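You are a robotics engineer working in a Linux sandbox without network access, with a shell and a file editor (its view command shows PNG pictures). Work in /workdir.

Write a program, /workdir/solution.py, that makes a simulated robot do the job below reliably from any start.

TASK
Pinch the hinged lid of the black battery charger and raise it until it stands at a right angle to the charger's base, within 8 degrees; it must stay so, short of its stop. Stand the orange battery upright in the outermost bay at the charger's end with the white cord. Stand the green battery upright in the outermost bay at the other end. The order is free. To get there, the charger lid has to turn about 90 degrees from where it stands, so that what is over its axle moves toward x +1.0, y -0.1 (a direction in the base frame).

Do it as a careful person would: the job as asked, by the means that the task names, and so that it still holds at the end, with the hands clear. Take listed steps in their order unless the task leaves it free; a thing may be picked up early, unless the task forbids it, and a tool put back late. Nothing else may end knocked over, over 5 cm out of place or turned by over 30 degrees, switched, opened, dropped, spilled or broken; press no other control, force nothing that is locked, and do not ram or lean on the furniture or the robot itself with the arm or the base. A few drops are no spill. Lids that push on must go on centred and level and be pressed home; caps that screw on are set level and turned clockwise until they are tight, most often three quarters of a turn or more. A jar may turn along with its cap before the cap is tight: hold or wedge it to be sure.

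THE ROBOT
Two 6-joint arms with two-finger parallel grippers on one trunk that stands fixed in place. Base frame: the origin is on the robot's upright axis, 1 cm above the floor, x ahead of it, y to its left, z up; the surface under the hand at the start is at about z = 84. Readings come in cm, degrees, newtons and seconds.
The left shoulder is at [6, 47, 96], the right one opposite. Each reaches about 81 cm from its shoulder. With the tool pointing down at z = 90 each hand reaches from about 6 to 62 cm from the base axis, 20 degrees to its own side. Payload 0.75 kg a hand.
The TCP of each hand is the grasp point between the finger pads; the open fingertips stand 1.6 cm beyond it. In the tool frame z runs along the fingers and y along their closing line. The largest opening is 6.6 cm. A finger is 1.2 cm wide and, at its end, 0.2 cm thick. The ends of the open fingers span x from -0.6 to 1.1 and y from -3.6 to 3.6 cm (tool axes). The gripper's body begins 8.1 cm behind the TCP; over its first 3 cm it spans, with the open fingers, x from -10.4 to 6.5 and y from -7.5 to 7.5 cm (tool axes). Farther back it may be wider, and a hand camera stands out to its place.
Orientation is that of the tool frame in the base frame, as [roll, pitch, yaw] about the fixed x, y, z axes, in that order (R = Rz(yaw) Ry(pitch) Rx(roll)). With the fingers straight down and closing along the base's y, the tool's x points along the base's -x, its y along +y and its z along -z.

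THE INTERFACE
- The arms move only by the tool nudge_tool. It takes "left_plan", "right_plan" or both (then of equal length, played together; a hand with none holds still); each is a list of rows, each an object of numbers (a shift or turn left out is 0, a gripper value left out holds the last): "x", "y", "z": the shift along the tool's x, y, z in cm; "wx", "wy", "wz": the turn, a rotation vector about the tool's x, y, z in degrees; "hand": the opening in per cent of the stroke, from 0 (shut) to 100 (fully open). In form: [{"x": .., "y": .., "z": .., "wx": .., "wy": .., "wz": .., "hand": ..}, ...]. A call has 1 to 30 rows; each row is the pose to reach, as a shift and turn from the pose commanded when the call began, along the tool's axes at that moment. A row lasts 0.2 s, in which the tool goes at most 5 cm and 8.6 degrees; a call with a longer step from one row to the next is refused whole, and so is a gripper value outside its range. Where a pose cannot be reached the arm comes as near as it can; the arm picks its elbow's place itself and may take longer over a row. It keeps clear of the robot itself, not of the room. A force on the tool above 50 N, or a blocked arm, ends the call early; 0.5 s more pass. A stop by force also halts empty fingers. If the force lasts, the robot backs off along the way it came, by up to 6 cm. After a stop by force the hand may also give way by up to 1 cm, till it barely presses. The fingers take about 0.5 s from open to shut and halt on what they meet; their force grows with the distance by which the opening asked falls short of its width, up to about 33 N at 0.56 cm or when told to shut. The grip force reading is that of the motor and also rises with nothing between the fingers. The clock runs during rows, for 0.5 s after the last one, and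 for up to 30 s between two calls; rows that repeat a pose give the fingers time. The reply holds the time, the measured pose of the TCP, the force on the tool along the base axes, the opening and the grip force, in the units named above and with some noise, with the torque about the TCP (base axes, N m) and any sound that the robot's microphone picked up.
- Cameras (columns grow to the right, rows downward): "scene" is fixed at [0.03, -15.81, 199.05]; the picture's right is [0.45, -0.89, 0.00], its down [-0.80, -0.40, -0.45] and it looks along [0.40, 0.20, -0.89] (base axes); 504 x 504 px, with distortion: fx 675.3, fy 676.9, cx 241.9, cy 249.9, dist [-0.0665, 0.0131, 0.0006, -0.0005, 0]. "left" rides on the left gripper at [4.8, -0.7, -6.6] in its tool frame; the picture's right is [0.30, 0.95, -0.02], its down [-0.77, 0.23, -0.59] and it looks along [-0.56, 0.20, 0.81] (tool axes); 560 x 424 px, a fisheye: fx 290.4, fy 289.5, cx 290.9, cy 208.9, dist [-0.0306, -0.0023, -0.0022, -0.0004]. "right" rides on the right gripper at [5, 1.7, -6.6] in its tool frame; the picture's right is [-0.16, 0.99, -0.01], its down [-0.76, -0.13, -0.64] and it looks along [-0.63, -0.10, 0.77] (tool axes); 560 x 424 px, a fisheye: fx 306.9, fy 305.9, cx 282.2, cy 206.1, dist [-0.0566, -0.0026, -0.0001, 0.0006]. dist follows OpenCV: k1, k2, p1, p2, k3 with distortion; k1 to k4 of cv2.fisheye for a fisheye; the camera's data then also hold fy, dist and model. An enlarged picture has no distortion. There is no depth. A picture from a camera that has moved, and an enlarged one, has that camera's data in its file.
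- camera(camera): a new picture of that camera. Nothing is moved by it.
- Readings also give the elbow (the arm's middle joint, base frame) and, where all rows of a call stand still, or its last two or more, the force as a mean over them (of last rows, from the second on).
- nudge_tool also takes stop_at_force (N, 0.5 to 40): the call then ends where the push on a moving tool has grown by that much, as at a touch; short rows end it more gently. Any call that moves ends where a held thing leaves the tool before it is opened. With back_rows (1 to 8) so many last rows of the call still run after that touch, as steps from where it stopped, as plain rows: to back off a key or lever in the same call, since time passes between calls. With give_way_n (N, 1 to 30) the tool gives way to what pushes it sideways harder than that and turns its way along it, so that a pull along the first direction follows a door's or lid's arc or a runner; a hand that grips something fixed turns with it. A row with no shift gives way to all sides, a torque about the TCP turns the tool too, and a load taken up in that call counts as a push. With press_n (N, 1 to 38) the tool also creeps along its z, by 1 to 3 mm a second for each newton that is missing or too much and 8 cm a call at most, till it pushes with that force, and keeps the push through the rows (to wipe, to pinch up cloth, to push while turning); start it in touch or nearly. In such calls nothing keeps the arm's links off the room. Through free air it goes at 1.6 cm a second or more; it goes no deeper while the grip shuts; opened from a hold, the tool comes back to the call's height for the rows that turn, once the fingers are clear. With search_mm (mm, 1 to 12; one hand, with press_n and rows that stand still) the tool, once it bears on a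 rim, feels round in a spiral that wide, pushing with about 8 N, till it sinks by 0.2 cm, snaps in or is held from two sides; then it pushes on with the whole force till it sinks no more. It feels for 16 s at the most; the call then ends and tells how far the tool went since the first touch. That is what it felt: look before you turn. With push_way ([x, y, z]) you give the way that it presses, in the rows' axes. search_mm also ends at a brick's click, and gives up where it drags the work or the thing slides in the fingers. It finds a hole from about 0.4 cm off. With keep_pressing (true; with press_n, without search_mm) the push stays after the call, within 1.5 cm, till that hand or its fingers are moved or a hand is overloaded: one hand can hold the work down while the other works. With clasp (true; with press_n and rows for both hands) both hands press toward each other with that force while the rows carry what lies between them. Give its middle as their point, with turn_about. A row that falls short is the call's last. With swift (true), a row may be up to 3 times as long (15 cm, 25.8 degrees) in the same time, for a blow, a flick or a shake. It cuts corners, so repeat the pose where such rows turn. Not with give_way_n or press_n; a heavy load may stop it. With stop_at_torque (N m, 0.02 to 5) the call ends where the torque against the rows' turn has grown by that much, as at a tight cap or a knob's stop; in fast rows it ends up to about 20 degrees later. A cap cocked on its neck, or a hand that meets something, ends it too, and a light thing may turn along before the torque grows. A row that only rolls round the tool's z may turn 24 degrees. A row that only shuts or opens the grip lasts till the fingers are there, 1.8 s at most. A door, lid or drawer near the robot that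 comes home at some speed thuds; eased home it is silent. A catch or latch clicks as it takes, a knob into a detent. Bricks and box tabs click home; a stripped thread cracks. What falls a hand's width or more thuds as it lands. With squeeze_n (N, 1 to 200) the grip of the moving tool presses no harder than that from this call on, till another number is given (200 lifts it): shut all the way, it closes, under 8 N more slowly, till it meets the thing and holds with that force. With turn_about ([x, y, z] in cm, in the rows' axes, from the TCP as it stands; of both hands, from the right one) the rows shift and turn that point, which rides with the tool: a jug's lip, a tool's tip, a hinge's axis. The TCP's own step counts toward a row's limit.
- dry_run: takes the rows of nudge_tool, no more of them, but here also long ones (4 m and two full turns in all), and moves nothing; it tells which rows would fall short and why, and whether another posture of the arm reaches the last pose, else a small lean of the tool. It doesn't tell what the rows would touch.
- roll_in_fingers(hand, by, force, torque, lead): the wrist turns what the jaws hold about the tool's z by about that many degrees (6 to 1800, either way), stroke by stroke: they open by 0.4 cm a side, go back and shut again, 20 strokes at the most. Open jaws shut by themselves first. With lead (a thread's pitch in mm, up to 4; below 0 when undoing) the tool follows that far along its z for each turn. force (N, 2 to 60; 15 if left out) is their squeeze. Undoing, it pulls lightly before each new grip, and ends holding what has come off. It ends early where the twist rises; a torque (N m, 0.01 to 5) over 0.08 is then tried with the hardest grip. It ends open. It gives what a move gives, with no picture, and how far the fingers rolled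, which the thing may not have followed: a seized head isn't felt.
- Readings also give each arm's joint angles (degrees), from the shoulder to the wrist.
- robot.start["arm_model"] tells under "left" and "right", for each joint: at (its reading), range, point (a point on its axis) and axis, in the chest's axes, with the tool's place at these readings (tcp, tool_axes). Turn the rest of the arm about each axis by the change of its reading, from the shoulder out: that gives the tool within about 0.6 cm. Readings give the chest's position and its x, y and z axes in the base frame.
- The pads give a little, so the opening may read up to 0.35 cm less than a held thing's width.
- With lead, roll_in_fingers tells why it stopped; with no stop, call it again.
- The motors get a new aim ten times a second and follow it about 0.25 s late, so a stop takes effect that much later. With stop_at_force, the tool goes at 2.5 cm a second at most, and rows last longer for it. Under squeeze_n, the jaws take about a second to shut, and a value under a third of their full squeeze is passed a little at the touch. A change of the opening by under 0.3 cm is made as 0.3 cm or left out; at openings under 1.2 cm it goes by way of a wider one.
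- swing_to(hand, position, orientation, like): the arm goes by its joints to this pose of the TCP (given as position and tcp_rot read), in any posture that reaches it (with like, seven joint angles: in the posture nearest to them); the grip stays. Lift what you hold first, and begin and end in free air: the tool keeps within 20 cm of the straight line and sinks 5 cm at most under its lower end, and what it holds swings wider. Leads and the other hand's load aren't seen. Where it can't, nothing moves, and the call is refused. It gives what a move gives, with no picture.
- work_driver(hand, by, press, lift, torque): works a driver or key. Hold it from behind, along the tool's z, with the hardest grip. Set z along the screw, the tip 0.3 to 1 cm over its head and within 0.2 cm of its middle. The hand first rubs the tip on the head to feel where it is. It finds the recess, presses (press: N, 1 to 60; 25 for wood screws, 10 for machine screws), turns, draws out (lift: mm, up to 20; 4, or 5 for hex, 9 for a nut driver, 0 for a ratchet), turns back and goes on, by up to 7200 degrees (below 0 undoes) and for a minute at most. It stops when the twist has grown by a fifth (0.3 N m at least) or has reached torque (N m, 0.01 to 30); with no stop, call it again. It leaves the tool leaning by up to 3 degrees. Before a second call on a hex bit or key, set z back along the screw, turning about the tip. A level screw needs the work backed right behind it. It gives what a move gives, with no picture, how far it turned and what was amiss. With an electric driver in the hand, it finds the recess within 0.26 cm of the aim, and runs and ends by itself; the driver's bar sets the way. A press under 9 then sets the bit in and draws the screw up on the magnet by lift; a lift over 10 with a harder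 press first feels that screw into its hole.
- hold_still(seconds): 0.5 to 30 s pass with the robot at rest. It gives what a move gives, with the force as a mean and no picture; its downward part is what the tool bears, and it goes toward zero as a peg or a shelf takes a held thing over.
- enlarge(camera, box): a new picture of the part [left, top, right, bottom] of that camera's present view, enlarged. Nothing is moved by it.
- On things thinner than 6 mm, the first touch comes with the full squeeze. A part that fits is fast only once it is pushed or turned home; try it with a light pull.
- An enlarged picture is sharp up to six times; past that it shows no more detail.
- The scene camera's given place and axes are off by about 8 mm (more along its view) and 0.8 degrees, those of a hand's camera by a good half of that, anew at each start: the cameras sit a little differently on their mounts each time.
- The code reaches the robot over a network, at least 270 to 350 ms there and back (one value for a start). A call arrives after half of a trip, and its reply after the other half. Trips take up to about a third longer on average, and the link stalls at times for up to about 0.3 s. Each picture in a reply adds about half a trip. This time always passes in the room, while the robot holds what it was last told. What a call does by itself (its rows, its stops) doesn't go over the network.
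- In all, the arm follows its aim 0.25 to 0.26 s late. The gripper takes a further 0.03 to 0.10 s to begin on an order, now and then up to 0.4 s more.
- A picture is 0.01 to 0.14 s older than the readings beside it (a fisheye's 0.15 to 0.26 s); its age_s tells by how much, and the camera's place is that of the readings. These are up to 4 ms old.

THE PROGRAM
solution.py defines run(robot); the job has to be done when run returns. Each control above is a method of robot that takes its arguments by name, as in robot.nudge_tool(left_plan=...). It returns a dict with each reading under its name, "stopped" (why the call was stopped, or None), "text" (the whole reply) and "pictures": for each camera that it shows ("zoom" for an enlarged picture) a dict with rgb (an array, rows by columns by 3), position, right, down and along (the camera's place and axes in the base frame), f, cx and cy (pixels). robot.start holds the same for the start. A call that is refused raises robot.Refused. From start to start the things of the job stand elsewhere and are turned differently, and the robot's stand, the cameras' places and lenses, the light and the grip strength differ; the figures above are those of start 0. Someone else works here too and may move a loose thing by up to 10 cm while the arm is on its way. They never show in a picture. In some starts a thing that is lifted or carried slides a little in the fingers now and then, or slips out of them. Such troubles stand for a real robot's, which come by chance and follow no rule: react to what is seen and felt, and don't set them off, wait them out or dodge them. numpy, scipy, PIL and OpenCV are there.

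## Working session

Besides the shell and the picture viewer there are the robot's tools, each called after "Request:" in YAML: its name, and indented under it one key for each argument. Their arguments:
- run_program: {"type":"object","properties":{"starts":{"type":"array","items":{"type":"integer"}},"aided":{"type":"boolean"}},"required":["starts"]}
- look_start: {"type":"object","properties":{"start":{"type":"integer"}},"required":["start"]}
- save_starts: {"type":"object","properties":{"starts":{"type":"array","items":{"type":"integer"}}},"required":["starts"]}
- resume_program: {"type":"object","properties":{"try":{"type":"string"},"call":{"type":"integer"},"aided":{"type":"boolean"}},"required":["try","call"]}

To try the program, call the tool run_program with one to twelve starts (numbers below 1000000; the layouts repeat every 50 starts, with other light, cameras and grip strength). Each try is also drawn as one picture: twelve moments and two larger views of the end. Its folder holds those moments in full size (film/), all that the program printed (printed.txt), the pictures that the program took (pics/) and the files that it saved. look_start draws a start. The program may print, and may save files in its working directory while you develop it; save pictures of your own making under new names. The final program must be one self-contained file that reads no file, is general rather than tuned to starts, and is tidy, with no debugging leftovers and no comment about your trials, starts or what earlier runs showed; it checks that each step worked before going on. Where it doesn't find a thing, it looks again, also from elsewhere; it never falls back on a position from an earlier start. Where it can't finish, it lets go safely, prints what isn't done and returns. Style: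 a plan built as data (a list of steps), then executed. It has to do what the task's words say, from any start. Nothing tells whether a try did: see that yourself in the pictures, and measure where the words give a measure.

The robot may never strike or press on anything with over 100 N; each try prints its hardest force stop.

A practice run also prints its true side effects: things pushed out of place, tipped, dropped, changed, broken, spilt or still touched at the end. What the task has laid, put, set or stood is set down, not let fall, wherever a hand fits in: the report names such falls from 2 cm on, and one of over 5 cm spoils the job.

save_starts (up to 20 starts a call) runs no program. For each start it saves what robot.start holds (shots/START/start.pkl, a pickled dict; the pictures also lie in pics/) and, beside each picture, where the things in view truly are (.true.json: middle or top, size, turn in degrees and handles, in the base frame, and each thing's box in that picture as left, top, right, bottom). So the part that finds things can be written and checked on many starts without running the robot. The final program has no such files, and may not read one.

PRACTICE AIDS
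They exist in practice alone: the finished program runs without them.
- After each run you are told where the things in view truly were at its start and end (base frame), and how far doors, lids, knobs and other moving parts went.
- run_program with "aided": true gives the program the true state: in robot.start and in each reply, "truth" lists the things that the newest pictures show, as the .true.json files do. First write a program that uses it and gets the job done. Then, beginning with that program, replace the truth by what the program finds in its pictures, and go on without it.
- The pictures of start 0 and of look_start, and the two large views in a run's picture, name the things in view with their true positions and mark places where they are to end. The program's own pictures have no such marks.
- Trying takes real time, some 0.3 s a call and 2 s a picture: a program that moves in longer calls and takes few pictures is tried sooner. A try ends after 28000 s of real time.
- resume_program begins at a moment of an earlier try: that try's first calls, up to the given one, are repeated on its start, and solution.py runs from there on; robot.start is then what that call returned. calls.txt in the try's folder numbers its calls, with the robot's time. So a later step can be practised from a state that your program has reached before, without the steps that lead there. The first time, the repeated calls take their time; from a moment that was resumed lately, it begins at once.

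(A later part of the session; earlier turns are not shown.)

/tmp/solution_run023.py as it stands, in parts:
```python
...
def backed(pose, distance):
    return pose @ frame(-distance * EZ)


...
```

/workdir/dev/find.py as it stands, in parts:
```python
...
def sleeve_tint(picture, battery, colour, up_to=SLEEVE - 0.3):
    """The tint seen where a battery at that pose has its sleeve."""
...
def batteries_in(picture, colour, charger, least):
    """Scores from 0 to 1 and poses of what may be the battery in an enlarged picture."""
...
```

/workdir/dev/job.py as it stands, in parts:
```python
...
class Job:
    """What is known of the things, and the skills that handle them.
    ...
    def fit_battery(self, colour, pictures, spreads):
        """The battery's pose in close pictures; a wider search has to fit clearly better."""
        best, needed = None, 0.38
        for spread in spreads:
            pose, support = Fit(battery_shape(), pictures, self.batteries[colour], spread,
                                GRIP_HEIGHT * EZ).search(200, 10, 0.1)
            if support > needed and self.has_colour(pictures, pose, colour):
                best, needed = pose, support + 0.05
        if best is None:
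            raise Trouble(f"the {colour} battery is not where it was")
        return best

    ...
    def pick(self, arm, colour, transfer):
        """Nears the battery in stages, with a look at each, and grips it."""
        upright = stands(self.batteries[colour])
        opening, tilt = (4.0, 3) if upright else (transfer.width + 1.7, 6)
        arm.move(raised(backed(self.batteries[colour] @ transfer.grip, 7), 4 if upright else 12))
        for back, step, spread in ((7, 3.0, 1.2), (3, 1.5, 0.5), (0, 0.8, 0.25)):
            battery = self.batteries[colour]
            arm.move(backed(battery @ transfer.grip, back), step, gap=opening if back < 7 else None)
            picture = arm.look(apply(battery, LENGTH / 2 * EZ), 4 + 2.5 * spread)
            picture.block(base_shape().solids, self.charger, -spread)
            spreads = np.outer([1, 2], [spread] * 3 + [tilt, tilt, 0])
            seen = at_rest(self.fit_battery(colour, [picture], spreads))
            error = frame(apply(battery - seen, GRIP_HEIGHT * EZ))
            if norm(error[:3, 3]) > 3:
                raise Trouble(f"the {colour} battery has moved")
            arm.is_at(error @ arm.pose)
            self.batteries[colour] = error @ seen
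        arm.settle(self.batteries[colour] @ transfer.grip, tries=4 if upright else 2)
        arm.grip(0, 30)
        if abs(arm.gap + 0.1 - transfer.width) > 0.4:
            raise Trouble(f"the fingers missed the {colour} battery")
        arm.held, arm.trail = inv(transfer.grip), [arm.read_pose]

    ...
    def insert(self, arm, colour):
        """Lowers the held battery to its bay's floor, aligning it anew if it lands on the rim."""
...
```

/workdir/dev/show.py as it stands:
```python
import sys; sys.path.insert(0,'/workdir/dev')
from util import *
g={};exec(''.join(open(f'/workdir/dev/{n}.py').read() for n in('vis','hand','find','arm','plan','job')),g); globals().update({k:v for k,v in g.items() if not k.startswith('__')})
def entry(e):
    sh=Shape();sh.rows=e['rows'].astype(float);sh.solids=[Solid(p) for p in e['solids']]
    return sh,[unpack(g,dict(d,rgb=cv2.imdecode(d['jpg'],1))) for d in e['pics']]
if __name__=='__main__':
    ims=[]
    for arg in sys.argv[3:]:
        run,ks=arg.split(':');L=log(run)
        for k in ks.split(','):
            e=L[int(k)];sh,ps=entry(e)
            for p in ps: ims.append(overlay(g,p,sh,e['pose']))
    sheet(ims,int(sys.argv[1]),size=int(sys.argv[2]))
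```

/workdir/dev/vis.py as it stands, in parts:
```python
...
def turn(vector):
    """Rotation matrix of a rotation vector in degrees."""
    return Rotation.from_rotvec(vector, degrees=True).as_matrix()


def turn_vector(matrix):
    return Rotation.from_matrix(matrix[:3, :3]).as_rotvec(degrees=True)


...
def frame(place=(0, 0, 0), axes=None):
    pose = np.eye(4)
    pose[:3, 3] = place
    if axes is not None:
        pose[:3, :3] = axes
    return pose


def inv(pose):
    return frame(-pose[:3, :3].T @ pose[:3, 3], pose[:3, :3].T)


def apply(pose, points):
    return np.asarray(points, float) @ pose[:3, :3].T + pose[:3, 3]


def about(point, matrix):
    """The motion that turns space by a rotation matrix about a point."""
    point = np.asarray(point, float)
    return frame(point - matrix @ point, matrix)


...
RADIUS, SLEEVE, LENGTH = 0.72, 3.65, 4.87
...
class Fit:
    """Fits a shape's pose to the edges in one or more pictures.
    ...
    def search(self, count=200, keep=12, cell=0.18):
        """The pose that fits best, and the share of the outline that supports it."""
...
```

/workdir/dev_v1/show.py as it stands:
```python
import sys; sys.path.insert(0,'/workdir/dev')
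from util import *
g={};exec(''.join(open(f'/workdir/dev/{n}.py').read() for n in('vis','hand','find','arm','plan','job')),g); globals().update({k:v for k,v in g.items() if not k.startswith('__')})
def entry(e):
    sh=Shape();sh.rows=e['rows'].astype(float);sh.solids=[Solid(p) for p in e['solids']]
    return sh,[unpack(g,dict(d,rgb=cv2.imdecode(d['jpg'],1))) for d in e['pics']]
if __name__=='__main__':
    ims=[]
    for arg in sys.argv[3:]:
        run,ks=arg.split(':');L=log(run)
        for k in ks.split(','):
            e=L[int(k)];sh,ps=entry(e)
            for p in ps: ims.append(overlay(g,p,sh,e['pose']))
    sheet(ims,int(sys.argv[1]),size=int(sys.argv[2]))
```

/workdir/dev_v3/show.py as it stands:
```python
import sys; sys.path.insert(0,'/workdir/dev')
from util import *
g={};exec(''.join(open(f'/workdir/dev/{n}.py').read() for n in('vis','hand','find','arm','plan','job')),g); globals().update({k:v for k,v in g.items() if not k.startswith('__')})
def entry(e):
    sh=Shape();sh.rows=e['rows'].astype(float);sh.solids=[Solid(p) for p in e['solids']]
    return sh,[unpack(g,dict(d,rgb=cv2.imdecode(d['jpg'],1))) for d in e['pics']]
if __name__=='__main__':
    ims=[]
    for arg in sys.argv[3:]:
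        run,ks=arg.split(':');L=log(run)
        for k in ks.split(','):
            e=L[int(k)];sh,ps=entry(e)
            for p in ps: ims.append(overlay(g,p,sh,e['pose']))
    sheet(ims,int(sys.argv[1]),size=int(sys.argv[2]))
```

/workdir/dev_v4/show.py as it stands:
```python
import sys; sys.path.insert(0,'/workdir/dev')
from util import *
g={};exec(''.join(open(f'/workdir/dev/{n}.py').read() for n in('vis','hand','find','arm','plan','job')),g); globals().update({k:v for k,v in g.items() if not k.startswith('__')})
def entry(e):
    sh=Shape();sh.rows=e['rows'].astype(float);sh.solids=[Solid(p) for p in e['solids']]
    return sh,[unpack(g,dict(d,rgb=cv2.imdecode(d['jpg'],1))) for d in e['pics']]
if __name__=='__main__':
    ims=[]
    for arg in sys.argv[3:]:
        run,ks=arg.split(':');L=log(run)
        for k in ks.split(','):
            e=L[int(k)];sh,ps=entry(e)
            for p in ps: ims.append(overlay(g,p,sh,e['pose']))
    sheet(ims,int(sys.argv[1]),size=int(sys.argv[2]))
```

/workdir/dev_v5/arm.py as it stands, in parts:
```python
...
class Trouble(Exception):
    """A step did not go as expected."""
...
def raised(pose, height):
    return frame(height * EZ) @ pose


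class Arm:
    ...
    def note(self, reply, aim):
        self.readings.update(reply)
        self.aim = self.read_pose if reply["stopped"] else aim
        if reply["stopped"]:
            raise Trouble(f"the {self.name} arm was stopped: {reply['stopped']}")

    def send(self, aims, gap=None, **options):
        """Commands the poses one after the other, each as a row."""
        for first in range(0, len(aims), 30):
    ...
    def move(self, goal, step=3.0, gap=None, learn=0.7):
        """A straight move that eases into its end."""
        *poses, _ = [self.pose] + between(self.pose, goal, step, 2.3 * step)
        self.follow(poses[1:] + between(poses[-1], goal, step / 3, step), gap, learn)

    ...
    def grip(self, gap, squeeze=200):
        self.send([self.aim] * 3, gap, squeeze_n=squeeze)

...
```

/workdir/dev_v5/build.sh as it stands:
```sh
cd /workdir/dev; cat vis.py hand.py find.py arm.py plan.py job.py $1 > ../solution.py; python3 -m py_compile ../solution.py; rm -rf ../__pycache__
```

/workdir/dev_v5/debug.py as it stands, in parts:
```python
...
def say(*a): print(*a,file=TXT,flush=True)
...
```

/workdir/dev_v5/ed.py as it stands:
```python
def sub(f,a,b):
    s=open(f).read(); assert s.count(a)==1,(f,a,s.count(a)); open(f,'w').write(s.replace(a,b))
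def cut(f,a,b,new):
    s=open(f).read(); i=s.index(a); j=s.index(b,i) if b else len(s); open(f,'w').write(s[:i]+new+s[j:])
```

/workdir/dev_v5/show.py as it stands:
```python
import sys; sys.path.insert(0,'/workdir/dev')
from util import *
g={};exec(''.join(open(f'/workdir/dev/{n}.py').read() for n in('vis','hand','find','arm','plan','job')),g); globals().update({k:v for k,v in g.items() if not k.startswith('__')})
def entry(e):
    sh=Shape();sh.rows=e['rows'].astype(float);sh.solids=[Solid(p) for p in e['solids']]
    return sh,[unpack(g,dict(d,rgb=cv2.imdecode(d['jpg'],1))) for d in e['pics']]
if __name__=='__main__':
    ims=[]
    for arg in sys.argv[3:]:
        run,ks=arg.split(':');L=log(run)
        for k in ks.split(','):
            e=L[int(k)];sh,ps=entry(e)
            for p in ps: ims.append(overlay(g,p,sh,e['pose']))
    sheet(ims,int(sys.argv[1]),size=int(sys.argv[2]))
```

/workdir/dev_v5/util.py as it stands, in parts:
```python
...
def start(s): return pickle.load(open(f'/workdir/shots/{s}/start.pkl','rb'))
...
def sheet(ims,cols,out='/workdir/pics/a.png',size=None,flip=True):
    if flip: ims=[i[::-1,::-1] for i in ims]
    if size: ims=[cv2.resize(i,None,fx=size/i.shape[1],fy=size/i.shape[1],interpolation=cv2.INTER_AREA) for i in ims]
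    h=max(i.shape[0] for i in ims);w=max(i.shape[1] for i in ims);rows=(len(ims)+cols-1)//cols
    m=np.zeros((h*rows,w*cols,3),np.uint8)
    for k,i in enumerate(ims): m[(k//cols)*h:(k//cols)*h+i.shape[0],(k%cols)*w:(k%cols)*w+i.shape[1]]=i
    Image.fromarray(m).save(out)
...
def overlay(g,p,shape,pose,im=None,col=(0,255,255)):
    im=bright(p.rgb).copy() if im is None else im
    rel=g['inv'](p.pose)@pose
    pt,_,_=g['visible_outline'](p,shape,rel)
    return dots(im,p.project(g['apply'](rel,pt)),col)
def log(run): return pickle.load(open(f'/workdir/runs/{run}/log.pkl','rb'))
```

View /workdir/pics/a.png

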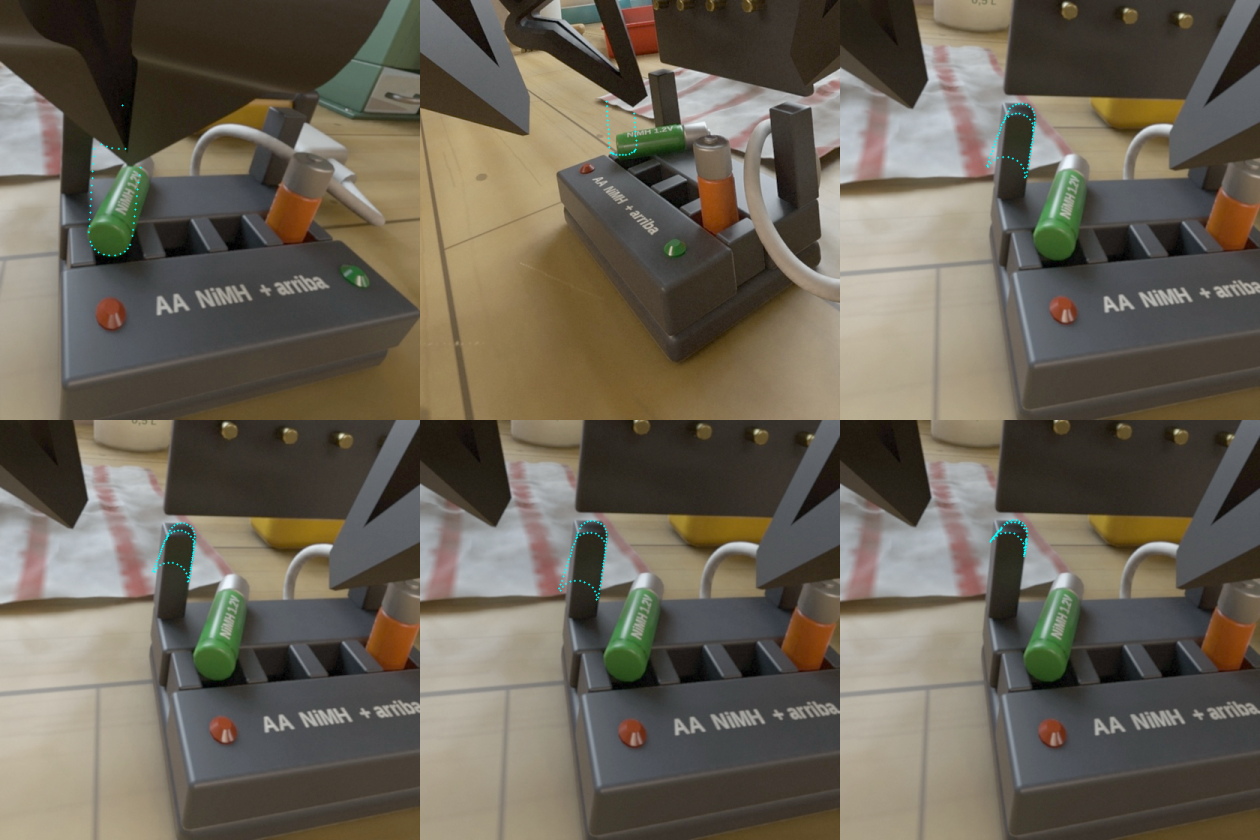

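```bash
cd /workdir && cat > dev/s52.py <<'E'
import sys; sys.path.insert(0,'/workdir/dev')
sys.dont_write_bytecode=True
from show import *
L=log('024_start4213');ims=[]
ch=[e for e in L[:200] if 'charger' in e][-1]['charger']
for k in (196,210,224):
    e=L[k];sh,ps=entry(e)
    for m in (0.15,0.3,0.5,1):
        sp=e['spread']*[m,m,m,1,1,1]
        pose,sup=Fit(sh,ps,e['guess'],sp,e['pivot']).search(200,10,0.1);d=inv(e['guess'])@pose
        print(k,m,apply(d,e['pivot'])-e['pivot'],turn_vector(d),'%.2f'%sup,'%.2f'%sleeve_tint(ps[0],pose,'green'))
        if k==196: ims.append(overlay(g,ps[0],sh,pose))
    for sc,pose in batteries_in(ps[0],'green',ch,.18):
        d=inv(e['guess'])@pose;print('   in',round(sc,2),apply(d,e['pivot'])-e['pivot'],turn_vector(d))
    if k==196: ims.append(overlay(g,ps[0],sh,e['guess']))
sheet(ims,3,size=400)
E
python3 dev/s52.py
```

```text
196 0.15 [ 0.06  0.18 -0.06] [ 1.83 -3.18  0.  ] 0.39 0.28
196 0.3 [-0.16 -0.97 -0.02] [ 1.54 -1.55 -0.  ] 0.72 0.57
196 0.5 [-0.19 -0.97 -0.07] [ 1.46 -1.41 -0.  ] 0.72 0.57
196 1 [-1.54  1.78  1.37] [-8.61  2.52  0.  ] 0.50 0.18
   in 0.69 [-0.14 -0.89 -3.01] [-178.15   -0.      0.  ]
   in 0.77 [-0.2  -0.97 -0.09] [ 1.59  0.   -0.  ]
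   in 0.61 [ 0.51 -0.99  0.43] [-25.72 -87.31  25.72]
210 0.15 [-0.01 -0.58  0.02] [ 0.53 -2.07 -0.  ] 0.50 0.54
210 0.3 [-0.18 -0.65 -0.17] [ 1.54 -2.15 -0.  ] 0.68 0.57
210 0.5 [-0.26 -0.65 -0.28] [ 1.5  -1.78  0.  ] 0.70 0.57
210 1 [-1.61  2.12  0.85] [-10.46  -3.24   0.  ] 0.53 0.13
   in 0.74 [-0.28 -0.66 -0.32] [ 1.57  0.   -0.  ]
   in 0.58 [ 0.44 -0.66  0.17] [-26.3  -87.18  26.3 ]
224 0.15 [ 0.02 -0.57 -0.01] [ 0.72 -2.4  -0.  ] 0.51 0.57
224 0.3 [-0.15 -0.64 -0.21] [ 1.69 -2.22 -0.  ] 0.69 0.62
224 0.5 [-0.22 -0.65 -0.33] [ 1.72 -1.89 -0.  ] 0.71 0.62
224 1 [-1.53  2.14  0.89] [-10.28  -2.31   0.  ] 0.52 0.12
   in 0.64 [-0.23 -0.56 -3.39] [-178.02    0.      0.  ]
   in 0.71 [-0.3  -0.65 -0.45] [ 1.77  0.   -0.  ]
   in 0.61 [-2.43 -0.63 -2.92] [-26.09 -87.23  26.09]
   in 0.53 [ 2.6  -0.57  2.65] [ 0.26  0.   -0.  ]
   in 0.62 [ 0.53 -0.66  0.34] [-26.09 -87.23  26.09]
```

View /workdir/pics/a.png

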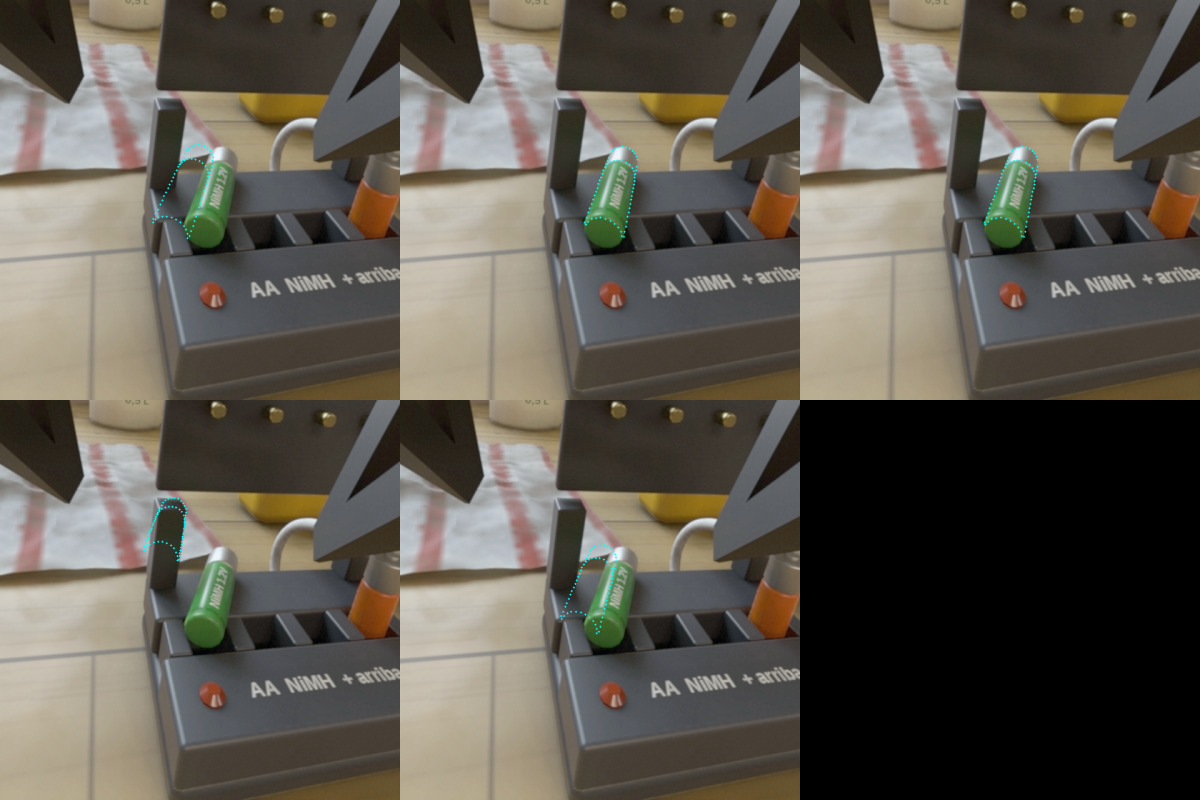

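```bash
cd /workdir/dev && python3 - <<'E'
from ed import *
sub('job.py','spreads = np.outer([1, 2], [spread] * 3 + [tilt, tilt, 0])','spreads = np.outer([1, 0.4, 2], [spread] * 3 + [tilt, tilt, 0])')
sub('job.py',"a wider search has to fit clearly better","a later search has to fit clearly better")
sub('arm.py','''            raise Trouble(f"the {self.name} arm was stopped: {reply['stopped']}")
''','''            raise Trouble(f"the {self.name} arm was stopped: {reply['stopped']}")
        if self.held is not None and self.gap < RADIUS:
            raise Trouble(f"the battery has left the {self.name} hand")
''')
E
cat > faults2.py <<'E'

F={}
_creep2=Job.creep
def creep(self,arm,bay,level):
    colour='orange' if (inv(self.charger)@bay)[1,3]<0 else 'green'
    f=F.pop(colour,None)
    if f is not None:
        say('FAULT',colour,f)
        arm.move(frame((*f[:2],0))@arm.pose,0.5)
        b=arm.pose@arm.held
        arm.move(about(b[:3,3],turn((*f[2:],0)))@arm.pose,1.0)
        p=arm.pose;arm.grip(4.0);arm.move(raised(backed(p,3),1));arm.grip(0,30)
    _creep2(self,arm,bay,level)
Job.creep=creep
_run2=run
def run(robot):
    dice=np.random.default_rng(int(robot.start['pictures']['scene']['f']*10))
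    F[('orange','green')[dice.integers(2)]]=dice.normal(size=4)*[.6,.6,6,6]-[.5,0,0,0]
    _run2(robot)
E
cd .. && sh dev/build.sh "debug.py faults2.py"; grep -n "def let_go" -A14 dev/job.py
```

```text
433:    def let_go(self):
434-        """Sets down what is held and takes both hands clear, the higher one first."""
435-        for arm in sorted(self.arms, key=lambda arm: -arm.pose[2, 3]):
436-            with suppress(*self.troubles):
437-                if arm.held is not None and arm.gap > 1.0:
438-                    self.take_back(arm)
439-            with suppress(*self.troubles):
440-                if arm.pose[2, 3] < ROUGH_TABLE + 19:
441-                    arm.release()
442-        with suppress(*self.troubles):
443-            self.park()
444-
445-    def park(self):
446-        for arm in self.arms:
447-            arm.swing_home()
```

```bash
cd /workdir/dev && python3 - <<'E'
from ed import *
sub('arm.py','''self.gap < RADIUS:
''','''self.gap < RADIUS:
            self.held = None
''')
E
cd .. && sh dev/build.sh "debug.py faults2.py"; grep -n "def note" -A10 solution.py
```

```text
779:    def note(self, reply, aim):
780-        self.readings.update(reply)
781-        self.aim = self.read_pose if reply["stopped"] else aim
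782-        if reply["stopped"]:
783-            raise Trouble(f"the {self.name} arm was stopped: {reply['stopped']}")
784-        if self.held is not None and self.gap < RADIUS:
785-            self.held = None
786-            raise Trouble(f"the battery has left the {self.name} hand")
787-
788-    def send(self, aims, gap=None, **options):
789-        """Commands the poses one after the other, each as a row."""
```

Request:
run_program:
  starts: [4213,5040,5141,5242,5344,5446,5549,5602]

```text
start 4213: the program ran to its end; ended at 508 s after 253 calls; force stops 0; side effects: none; picture: runs/025_start4213/film.png
truly, at the start (base frame, cm): charger lid middle [51.0, 3.4, 91.9], turned to -0.0 degrees (shut 0.0, open 100.0); rechargeable battery middle [40.3, 13.1, 87.2], turned -67.0 degrees; first charger bay top [50.4, 7.1, 85.9], turned -95.0 degrees; rechargeable battery middle [45.3, -15.5, 87.2], turned 119.0 degrees; fourth charger bay top [49.8, -0.1, 85.9], turned -95.0 degrees; battery charger middle [50.1, 3.5, 88.1], turned -95.0 degrees; battery charger cord middle [52.7, -1.4, 88.0]; battery charger plug middle [55.0, -7.0, 86.8], turned -96.0 degrees; torch crank middle [62.7, -7.3, 91.2], turned to 0.0 degrees (shut 0.0, open 360.0); torch switch middle [64.5, -13.0, 89.5], slid to 0.0 (shut 0.0, open 0.8); dynamo torch middle [64.6, -10.1, 87.2], turned -93.0 degrees
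truly, at the end (base frame, cm): charger lid middle [53.9, 3.2, 94.7], turned to 90.3 degrees (shut 0.0, open 100.0); rechargeable battery middle [50.6, 7.2, 88.4], turned -53.0 degrees; first charger bay top [50.5, 7.1, 85.9], turned -96.0 degrees; rechargeable battery middle [49.9, -0.1, 88.4], turned 136.0 degrees; fourth charger bay top [49.8, 0.0, 85.9], turned -96.0 degrees; soap flaker crank middle [61.9, -35.8, 94.5], turned to 0.0 degrees (shut 0.0, open 360.0); first charger contact middle [53.5, 6.8, 95.6], slid to -0.0 (shut 0.0, open 0.4); second charger contact middle [53.3, 4.4, 95.6], slid to -0.0 (shut 0.0, open 0.4); third charger contact middle [53.1, 2.1, 95.6], slid to -0.0 (shut 0.0, open 0.4); battery charger plug middle [55.0, -7.0, 86.8], turned -96.0 degrees; battery charger middle [50.2, 3.5, 88.1], turned -96.0 degrees; fourth charger contact middle [52.8, -0.3, 95.6], slid to -0.0 (shut 0.0, open 0.4); battery charger cord middle [52.8, -1.4, 88.0]; torch switch middle [64.5, -13.0, 89.5], slid to 0.0 (shut 0.0, open 0.8)
truly, parts that move: charger lid turns from 0 (shut) to 100 (open) degrees: -0 at the start, -0 to 90.4 on the way, 90.3 at the end; torch crank turns from 0 (shut) to 360 (open) degrees: 0 at the start, 0 to 0 on the way, 0 at the end; torch switch slides from 0 (shut) to 8 (open) mm: 0 at the start, 0 to 0 on the way, 0 at the end; soap flaker crank turns from 0 (shut) to 360 (open) degrees: 0 at the start, 0 to 0 on the way, 0 at the end; flake drawer slides from 0 (shut) to 80 (open) mm: 0 at the start, 0 to 0 on the way, 0 at the end; fourth charger contact slides from 0 (shut) to 4 (open) mm: -0 at the start, -0 to -0 on the way, -0 at the end; stain spray trigger turns from 0 (shut) to 18 (open) degrees: -0 at the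 start, -0 to -0 on the way, -0 at the end; first charger contact slides from 0 (shut) to 4 (open) mm: -0 at the start, -0 to -0 on the way, -0 at the end
Trouble: the battery has left the left hand
lid 90.5 wall 791

start 5040: the program ran to its end; ended at 846 s after 417 calls; force stops 0; side effects: none; picture: runs/025_start5040/film.png
truly, at the start (base frame, cm): charger lid middle [52.6, 0.9, 91.8], turned to -0.0 degrees (shut 0.0, open 100.0); rechargeable battery middle [46.4, 10.8, 87.1], turned 11.0 degrees; first charger bay top [51.8, 4.5, 85.8], turned -92.0 degrees; rechargeable battery middle [49.8, -12.0, 87.1], turned -18.0 degrees; fourth charger bay top [51.5, -2.6, 85.8], turned -92.0 degrees; battery charger cord middle [54.5, -3.8, 87.9]; battery charger middle [51.7, 1.0, 88.0], turned -92.0 degrees; battery charger plug middle [57.1, -9.3, 86.7], turned -93.0 degrees
truly, at the end (base frame, cm): charger lid middle [55.8, 0.9, 94.6], turned to 94.5 degrees (shut 0.0, open 100.0); rechargeable battery middle [52.0, 4.6, 88.3], turned -147.0 degrees; first charger bay top [52.0, 4.7, 85.8], turned -92.0 degrees; rechargeable battery middle [51.7, -2.5, 88.3], turned 16.0 degrees; fourth charger bay top [51.7, -2.5, 85.8], turned -92.0 degrees; soap flaker crank middle [65.3, -37.7, 94.4], turned to 0.0 degrees (shut 0.0, open 360.0); first charger contact middle [55.3, 4.6, 95.6], slid to -0.0 (shut 0.0, open 0.4); fourth charger contact middle [55.0, -2.6, 95.6], slid to -0.0 (shut 0.0, open 0.4); battery charger plug middle [57.1, -9.3, 86.7], turned -95.0 degrees; second charger contact middle [55.2, 2.2, 95.6], slid to -0.0 (shut 0.0, open 0.4); battery charger cord middle [54.7, -3.7, 87.9]; third charger contact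 middle [55.1, -0.2, 95.6], slid to -0.0 (shut 0.0, open 0.4); battery charger middle [51.8, 1.1, 88.0], turned -92.0 degrees; torch switch middle [66.6, -18.0, 89.4], slid to 0.0 (shut 0.0, open 0.8)
truly, parts that move: charger lid turns from 0 (shut) to 100 (open) degrees: -0 at the start, -0 to 95.3 on the way, 94.5 at the end; soap flaker crank turns from 0 (shut) to 360 (open) degrees: 0 at the start, 0 to 0 on the way, 0 at the end; torch switch slides from 0 (shut) to 8 (open) mm: 0 at the start, 0 to 0 on the way, 0 at the end; torch crank turns from 0 (shut) to 360 (open) degrees: 0 at the start, 0 to 0 on the way, 0 at the end; stain spray trigger turns from 0 (shut) to 18 (open) degrees: -0 at the start, -0 to -0 on the way, -0 at the end; flake drawer slides from 0 (shut) to 80 (open) mm: 0 at the start, 0 to 0 on the way, 0 at the end; fourth charger contact slides from 0 (shut) to 4 (open) mm: -0 at the start, -0 to -0 on the way, -0 at the end; first charger contact slides from 0 (shut) to 4 (open) mm: -0 at the start, -0 to -0 on the way, -0 at the end
Trouble: the battery has left the left hand
Not done: raise the lid to a right angle
lid 95.4 wall 1325

start 5141: the program ran to its end; ended at 752 s after 409 calls; force stops 0; side effects: none; picture: runs/025_start5141/film.png
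truly, at the start (base frame, cm): charger lid middle [49.4, -6.1, 91.5], turned to -0.0 degrees (shut 0.0, open 100.0); rechargeable battery middle [33.9, 16.0, 86.9], turned 29.0 degrees; first charger bay top [48.2, -2.5, 85.5], turned -86.0 degrees; rechargeable battery middle [32.0, -17.6, 86.9], turned -90.0 degrees; fourth charger bay top [48.6, -9.7, 85.5], turned -86.0 degrees; battery charger cord middle [51.8, -10.6, 87.6]; battery charger middle [48.4, -6.1, 87.8], turned -86.0 degrees; battery charger plug middle [54.9, -15.7, 86.5], turned -87.0 degrees; torch crank middle [64.8, -21.2, 90.8], turned to 0.0 degrees (shut 0.0, open 360.0); dynamo torch middle [68.1, -22.2, 86.8], turned -54.0 degrees; torch switch middle [69.8, -24.5, 89.2], slid to 0.0 (shut 0.0, open 0.8)
truly, at the end (base frame, cm): charger lid middle [52.1, -5.8, 94.3], turned to 90.0 degrees (shut 0.0, open 100.0); rechargeable battery middle [48.0, -2.5, 88.1], turned 44.0 degrees; first charger bay top [48.0, -2.6, 85.5], turned -84.0 degrees; rechargeable battery middle [48.6, -9.8, 88.1], turned 180.0 degrees; fourth charger bay top [48.7, -9.7, 85.5], turned -84.0 degrees; fourth charger contact middle [51.7, -9.4, 95.3], slid to -0.0 (shut 0.0, open 0.4); third charger contact middle [51.5, -7.1, 95.3], slid to -0.0 (shut 0.0, open 0.4); battery charger plug middle [55.0, -15.8, 86.5], turned -87.0 degrees; battery charger cord middle [51.9, -10.5, 87.7]; second charger contact middle [51.3, -4.7, 95.3], slid to -0.0 (shut 0.0, open 0.4); battery charger middle [48.4, -6.2, 87.8], turned -84.0 degrees; first charger contact middle [51.0, -2.3, 95.3], slid to -0.0 (shut 0.0, open 0.4); soap flaker crank middle [66.0, -43.1, 94.1], turned to 0.0 degrees (shut 0.0, open 360.0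); torch crank middle [64.8, -21.2, 90.8], turned to 0.0 degrees (shut 0.0, open 360.0)
truly, parts that move: charger lid turns from 0 (shut) to 100 (open) degrees: -0 at the start, -0 to 94 on the way, 90 at the end; torch crank turns from 0 (shut) to 360 (open) degrees: 0 at the start, 0 to 0 on the way, 0 at the end; torch switch slides from 0 (shut) to 8 (open) mm: 0 at the start, 0 to 0 on the way, 0 at the end; soap flaker crank turns from 0 (shut) to 360 (open) degrees: 0 at the start, 0 to 0 on the way, 0 at the end; stain spray trigger turns from 0 (shut) to 18 (open) degrees: -0 at the start, -0 to -0 on the way, -0 at the end; flake drawer slides from 0 (shut) to 80 (open) mm: 0 at the start, 0 to 0 on the way, 0 at the end; sprayer trigger button slides from 0 (shut) to 4 (open) mm: -0 at the start, -0 to -0 on the way, -0 at the end; fourth charger contact slides from 0 (shut) to 4 (open) mm: -0 at the start, -0 to -0 on the way, -0 at the end
Trouble: the battery has left the left hand
lid 90.7 wall 1214

start 5242: the program ran to its end; ended at 463 s after 233 calls; force stops 0; side effects: none; picture: runs/025_start5242/film.png
truly, at the start (base frame, cm): charger lid middle [46.6, 8.2, 92.6], turned to -0.0 degrees (shut 0.0, open 100.0); rechargeable battery middle [28.6, 19.2, 87.9], turned 89.0 degrees; first charger bay top [45.7, 11.8, 86.6], turned -91.0 degrees; rechargeable battery middle [34.9, -15.0, 87.9], turned -14.0 degrees; battery charger middle [45.6, 8.2, 88.8], turned -91.0 degrees; battery charger cord middle [48.8, 3.7, 89.5]; battery charger plug middle [50.1, -1.9, 87.4], turned -94.0 degrees; torch crank middle [58.7, -3.4, 91.9], turned to 0.0 degrees (shut 0.0, open 360.0); torch switch middle [62.9,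 -7.5, 90.2], slid to 0.0 (shut 0.0, open 0.8); dynamo torch middle [61.7, -4.9, 87.9], turned -64.0 degrees; soap flaker crank middle [60.7, -29.9, 95.2], turned to 0.0 degrees (shut 0.0, open 360.0); linen napkin middle [65.7, 21.1, 85.5], its own corners [[51.9, 32.8, 85.5], [54.1, 7.3, 85.5], [79.4, 9.7, 85.5], [77.1, 34.7, 85.5]], 98% lying open
truly, at the end (base frame, cm): charger lid middle [49.4, 8.2, 95.4], turned to 88.2 degrees (shut 0.0, open 100.0); rechargeable battery middle [45.8, 11.8, 89.1], turned 124.0 degrees; first charger bay top [45.7, 11.8, 86.6], turned -90.0 degrees; rechargeable battery middle [45.7, 4.5, 89.1], turned 2.0 degrees; fourth charger bay top [45.7, 4.6, 86.6], turned -90.0 degrees; first charger contact middle [48.6, 11.8, 96.3], slid to -0.0 (shut 0.0, open 0.4); second charger contact middle [48.6, 9.4, 96.3], slid to -0.0 (shut 0.0, open 0.4); third charger contact middle [48.6, 7.0, 96.3], slid to -0.0 (shut 0.0, open 0.4); soap flaker crank middle [60.7, -29.9, 95.2], turned to 0.0 degrees (shut 0.0, open 360.0); battery charger middle [45.7, 8.2, 88.8], turned -90.0 degrees; fourth charger contact middle [48.6, 4.6, 96.3], slid to -0.0 (shut 0.0, open 0.4); battery charger cord middle [49.0, 3.7, 89.6]; battery charger plug middle [50.1, -1.9, 87.4], turned -94.0 degrees; grater drum middle [69.4, -29.9, 98.9], turned to 0.0 degrees (shut 0.0, open 360.0); torch crank middle [58.7, -3.4, 91.9], turned to 0.0 degrees (shut 0.0, open 360.0); flake drawer middle [68.5, -29.9, 88.1], slid to 0.0 (shut 0.0, open 8.0)
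truly, parts that move: charger lid turns from 0 (shut) to 100 (open) degrees: -0 at the start, -0 to 88.3 on the way, 88.2 at the end; torch crank turns from 0 (shut) to 360 (open) degrees: 0 at the start, 0 to 0 on the way, 0 at the end; torch switch slides from 0 (shut) to 8 (open) mm: 0 at the start, 0 to 0 on the way, 0 at the end; soap flaker crank turns from 0 (shut) to 360 (open) degrees: 0 at the start, 0 to 0 on the way, 0 at the end; grater drum turns from 0 (shut) to 360 (open) degrees: 0 at the start, 0 to 0 on the way, 0 at the end; first charger contact slides from 0 (shut) to 4 (open) mm: -0 at the start, -0 to -0 on the way, -0 at the end; third charger contact slides from 0 (shut) to 4 (open) mm: -0 at the start, -0 to -0 on the way, -0 at the end; fourth charger contact slides from 0 (shut) to 4 (open) mm: -0 at the start, -0 to -0 on the way, -0 at the end
Trouble: the battery has left the left hand
lid 88.3 wall 749

start 5344: the program ran to its end; ended at 611 s after 269 calls; force stops 0; side effects: charger was pushed out of place; charger cord was pushed out of place; charger hangs over the edge; picture: runs/025_start5344/film.png
truly, at the start (base frame, cm): charger lid middle [46.0, 3.6, 91.3], turned to -0.0 degrees (shut 0.0, open 100.0); rechargeable battery middle [39.2, 19.9, 86.7], turned 50.0 degrees; rechargeable battery middle [41.8, -4.5, 86.7], turned 120.0 degrees; battery charger middle [45.0, 3.5, 87.6], turned -86.0 degrees; battery charger cord middle [48.3, -0.6, 87.2]; battery charger plug middle [51.6, -4.8, 86.3], turned -80.0 degrees; torch switch middle [56.7, -14.8, 89.0], slid to 0.0 (shut 0.0, open 0.8); torch crank middle [58.4, -9.2, 90.6], turned to 0.0 degrees (shut 0.0, open 360.0); dynamo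 torch middle [58.4, -12.6, 86.6], turned -127.0 degrees; linen napkin middle [64.2, 17.7, 84.3], its own corners [[49.7, 28.4, 84.2], [53.6, 3.2, 84.2], [78.7, 7.2, 84.2], [74.7, 32.0, 84.2]], 98% lying open; soap flaker crank middle [62.6, -33.5, 93.9], turned to 0.0 degrees (shut 0.0, open 360.0)
truly, at the end (base frame, cm): charger lid middle [27.4, -1.9, 94.1], turned to 92.7 degrees (shut 0.0, open 100.0); rechargeable battery middle [39.2, 19.9, 86.7], turned 50.0 degrees; first charger bay top [22.7, -4.4, 85.3], turned -19.0 degrees; rechargeable battery middle [33.3, -8.0, 86.2], turned -81.0 degrees; fourth charger bay top [29.5, -6.8, 85.3], turned -19.0 degrees; fourth charger contact middle [30.6, -3.8, 95.1], slid to -0.0 (shut 0.0, open 0.4); third charger contact middle [28.3, -3.0, 95.1], slid to -0.0 (shut 0.0, open 0.4); second charger contact middle [26.0, -2.2, 95.1], slid to -0.0 (shut 0.0, open 0.4); first charger contact middle [23.8, -1.4, 95.1], slid to -0.0 (shut 0.0, open 0.4); battery charger middle [26.1, -5.6, 87.6], turned -19.0 degrees; battery charger cord middle [32.3, -4.6, 86.8]; soap flaker crank middle [62.6, -33.5, 93.9], turned to 0.0 degrees (shut 0.0, open 360.0); battery charger plug middle [37.9, -1.7, 86.2], turned -5.0 degrees; torch switch middle [56.7, -14.8, 89.0], slid to 0.0 (shut 0.0, open 0.8); dynamo torch middle [58.4, -12.6, 86.6], turned -127.0 degrees; torch crank middle [58.4, -9.2, 90.6], turned to 0.0 degrees (shut 0.0, open 360.0)
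truly, parts that move: charger lid turns from 0 (shut) to 100 (open) degrees: -0 at the start, -0 to 92.7 on the way, 92.7 at the end; torch switch slides from 0 (shut) to 8 (open) mm: 0 at the start, 0 to 0 on the way, 0 at the end; torch crank turns from 0 (shut) to 360 (open) degrees: 0 at the start, 0 to 0 on the way, 0 at the end; soap flaker crank turns from 0 (shut) to 360 (open) degrees: 0 at the start, 0 to 0 on the way, 0 at the end; stain spray trigger turns from 0 (shut) to 18 (open) degrees: -0 at the start, -0 to -0 on the way, -0 at the end; first charger contact slides from 0 (shut) to 4 (open) mm: -0 at the start, -0 to -0 on the way, -0 at the end; second charger contact slides from 0 (shut) to 4 (open) mm: -0 at the start, -0 to -0 on the way, -0 at the end; third charger contact slides from 0 (shut) to 4 (open) mm: -0 at the start, -0 to -0 on the way, -0 at the end
Trouble: the battery has left the left hand
Trouble: the charger is not in view
Trouble: the charger is not in view
Trouble: the charger is not where it was
Not done: stand the orange battery in the outer bay at the cord's end
Not done: stand the green battery in the outer bay at the other end
lid 88.8 wall 1042

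start 5446: the program ran to its end; ended at 397 s after 197 calls; force stops 0; side effects: none; picture: runs/025_start5446/film.png
truly, at the start (base frame, cm): charger lid middle [55.1, 2.0, 91.8], turned to -0.0 degrees (shut 0.0, open 100.0); rechargeable battery middle [36.5, 16.8, 87.1], turned -162.0 degrees; first charger bay top [54.5, 5.7, 85.8], turned -95.0 degrees; rechargeable battery middle [48.0, -16.8, 87.1], turned 58.0 degrees; fourth charger bay top [53.8, -1.5, 85.8], turned -95.0 degrees; battery charger middle [54.1, 2.1, 88.0], turned -95.0 degrees; battery charger cord middle [56.8, -2.8, 87.9]; battery charger plug middle [59.1, -8.4, 86.7], turned -96.0 degrees
truly, at the end (base frame, cm): charger lid middle [58.1, 1.6, 94.6], turned to 90.3 degrees (shut 0.0, open 100.0); rechargeable battery middle [54.7, 5.6, 88.3], turned -138.0 degrees; first charger bay top [54.7, 5.6, 85.8], turned -96.0 degrees; rechargeable battery middle [54.0, -1.6, 88.3], turned 39.0 degrees; fourth charger bay top [54.0, -1.6, 85.8], turned -96.0 degrees; soap flaker crank middle [65.9, -37.1, 94.4], turned to 0.0 degrees (shut 0.0, open 360.0); first charger contact middle [57.7, 5.3, 95.5], slid to -0.0 (shut 0.0, open 0.4); second charger contact middle [57.5, 2.9, 95.5], slid to -0.0 (shut 0.0, open 0.4); fourth charger contact middle [57.0, -1.9, 95.5], slid to -0.0 (shut 0.0, open 0.4); battery charger plug middle [59.1, -8.4, 86.7], turned -96.0 degrees; third charger contact middle [57.2, 0.5, 95.5], slid to -0.0 (shut 0.0, open 0.4)
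truly, parts that move: charger lid turns from 0 (shut) to 100 (open) degrees: -0 at the start, -0 to 90.3 on the way, 90.3 at the end; soap flaker crank turns from 0 (shut) to 360 (open) degrees: 0 at the start, 0 to 0 on the way, 0 at the end; torch switch slides from 0 (shut) to 8 (open) mm: 0 at the start, 0 to 0 on the way, 0 at the end; torch crank turns from 0 (shut) to 360 (open) degrees: 0 at the start, 0 to 0 on the way, 0 at the end; flake drawer slides from 0 (shut) to 80 (open) mm: 0 at the start, 0 to 0 on the way, 0 at the end; fourth charger contact slides from 0 (shut) to 4 (open) mm: -0 at the start, -0 to -0 on the way, -0 at the end; third charger contact slides from 0 (shut) to 4 (open) mm: -0 at the start, -0 to -0 on the way, -0 at the end; stain spray trigger turns from 0 (shut) to 18 (open) degrees: -0 at the start, -0 to -0 on the way, -0 at the end
Trouble: the battery has left the left hand
lid 90.7 wall 607

start 5549: the program ran to its end; ended at 639 s after 362 calls; force stops 0; side effects: none; picture: runs/025_start5549/film.png
truly, at the start (base frame, cm): charger lid middle [48.3, 1.4, 91.6], turned to -0.0 degrees (shut 0.0, open 100.0); rechargeable battery middle [34.6, 20.3, 86.9], turned -63.0 degrees; first charger bay top [47.0, 4.9, 85.6], turned -86.0 degrees; rechargeable battery middle [38.5, -19.6, 86.9], turned 82.0 degrees; fourth charger bay top [47.5, -2.3, 85.6], turned -86.0 degrees; battery charger middle [47.3, 1.3, 87.8], turned -86.0 degrees; battery charger cord middle [50.7, -3.1, 87.7]; battery charger plug middle [53.9, -8.3, 86.5], turned -86.0 degrees; torch crank middle [61.7, -8.5, 90.9], turned to 0.0 degrees (shut 0.0, open 360.0)
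truly, at the end (base frame, cm): charger lid middle [51.6, 1.4, 94.4], turned to 90.4 degrees (shut 0.0, open 100.0); rechargeable battery middle [47.5, 4.6, 88.1], turned -37.0 degrees; first charger bay top [47.5, 4.6, 85.6], turned -84.0 degrees; rechargeable battery middle [48.2, -2.5, 88.1], turned 122.0 degrees; fourth charger bay top [48.2, -2.5, 85.6], turned -84.0 degrees; first charger contact middle [50.5, 4.9, 95.3], slid to -0.0 (shut 0.0, open 0.4); second charger contact middle [50.8, 2.5, 95.3], slid to -0.0 (shut 0.0, open 0.4); fourth charger contact middle [51.2, -2.2, 95.3], slid to -0.0 (shut 0.0, open 0.4); soap flaker crank middle [65.2, -35.6, 94.2], turned to 0.0 degrees (shut 0.0, open 360.0); battery charger plug middle [54.8, -8.5, 86.4], turned -89.0 degrees; third charger contact middle [51.0, 0.2, 95.3], slid to -0.0 (shut 0.0, open 0.4); battery charger cord middle [51.2, -3.3, 86.8]; battery charger middle [47.8, 1.1, 87.8], turned -84.0 degrees; torch crank middle [61.7, -8.5, 90.9], turned to 0.0 degrees (shut 0.0, open 360.0)
truly, parts that move: charger lid turns from 0 (shut) to 100 (open) degrees: -0 at the start, -0 to 90.4 on the way, 90.4 at the end; torch crank turns from 0 (shut) to 360 (open) degrees: 0 at the start, 0 to 0 on the way, 0 at the end; soap flaker crank turns from 0 (shut) to 360 (open) degrees: 0 at the start, 0 to 0 on the way, 0 at the end; torch switch slides from 0 (shut) to 8 (open) mm: 0 at the start, 0 to 0 on the way, 0 at the end; stain spray trigger turns from 0 (shut) to 18 (open) degrees: -0 at the start, -0 to -0 on the way, -0 at the end; first charger contact slides from 0 (shut) to 4 (open) mm: -0 at the start, -0 to -0 on the way, -0 at the end; fourth charger contact slides from 0 (shut)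 to 4 (open) mm: -0 at the start, -0 to -0 on the way, -0 at the end; third charger contact slides from 0 (shut) to 4 (open) mm: -0 at the start, -0 to -0 on the way, -0 at the end
Trouble: the battery has left the left hand
lid 90.1 wall 1078

start 5602: the program ran to its end; ended at 615 s after 333 calls; force stops 0; side effects: none; picture: runs/025_start5602/film.png
truly, at the start (base frame, cm): charger lid middle [49.1, 3.7, 91.6], turned to -0.0 degrees (shut 0.0, open 100.0); rechargeable battery middle [34.4, 19.5, 87.0], turned 142.0 degrees; rechargeable battery middle [35.7, -11.9, 87.0], turned -62.0 degrees; fourth charger bay top [48.1, 0.1, 85.6], turned -92.0 degrees; battery charger middle [48.2, 3.7, 87.9], turned -92.0 degrees; battery charger cord middle [51.1, -1.0, 87.7]; battery charger plug middle [53.8, -6.4, 86.6], turned -92.0 degrees; torch switch middle [61.9, -14.5, 89.3], slid to 0.0 (shut 0.0, open 0.8); torch crank middle [65.1, -9.4, 90.9], turned to 0.0 degrees (shut 0.0, open 360.0); dynamo torch middle [64.2, -12.7, 86.9], turned -142.0 degrees
truly, at the end (base frame, cm): charger lid middle [52.0, 3.6, 94.4], turned to 90.9 degrees (shut 0.0, open 100.0); rechargeable battery middle [48.4, 7.4, 88.2], turned 172.0 degrees; first charger bay top [48.3, 7.3, 85.6], turned -92.0 degrees; rechargeable battery middle [48.0, 0.1, 88.2], turned 36.0 degrees; fourth charger bay top [48.1, 0.1, 85.6], turned -92.0 degrees; first charger contact middle [51.4, 7.3, 95.4], slid to -0.0 (shut 0.0, open 0.4); soap flaker crank middle [62.3, -34.7, 94.2], turned to 0.0 degrees (shut 0.0, open 360.0); second charger contact middle [51.4, 4.9, 95.4], slid to -0.0 (shut 0.0, open 0.4); third charger contact middle [51.3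, 2.5, 95.4], slid to -0.0 (shut 0.0, open 0.4); battery charger middle [48.2, 3.7, 87.9], turned -92.0 degrees; battery charger plug middle [53.9, -6.5, 86.6], turned -92.0 degrees; fourth charger contact middle [51.2, 0.1, 95.4], slid to -0.0 (shut 0.0, open 0.4); torch switch middle [61.9, -14.5, 89.3], slid to 0.0 (shut 0.0, open 0.8); battery charger cord middle [51.2, -1.0, 87.7]
truly, parts that move: charger lid turns from 0 (shut) to 100 (open) degrees: -0 at the start, -0 to 91 on the way, 90.9 at the end; torch switch slides from 0 (shut) to 8 (open) mm: 0 at the start, 0 to 0 on the way, 0 at the end; torch crank turns from 0 (shut) to 360 (open) degrees: 0 at the start, 0 to 0 on the way, 0 at the end; soap flaker crank turns from 0 (shut) to 360 (open) degrees: 0 at the start, 0 to 0 on the way, 0 at the end; flake drawer slides from 0 (shut) to 80 (open) mm: 0 at the start, 0 to 0 on the way, 0 at the end; stain spray trigger turns from 0 (shut) to 18 (open) degrees: -0 at the start, -0 to -0 on the way, -0 at the end; first charger contact slides from 0 (shut) to 4 (open) mm: -0 at the start, -0 to -0 on the way, -0 at the end; fourth charger contact slides from 0 (shut) to 4 (open) mm: -0 at the start, -0 to -0 on the way, -0 at the end
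Trouble: the battery has left the left hand
Trouble: the fingers missed the orange battery
lid 91.3 wall 943
```

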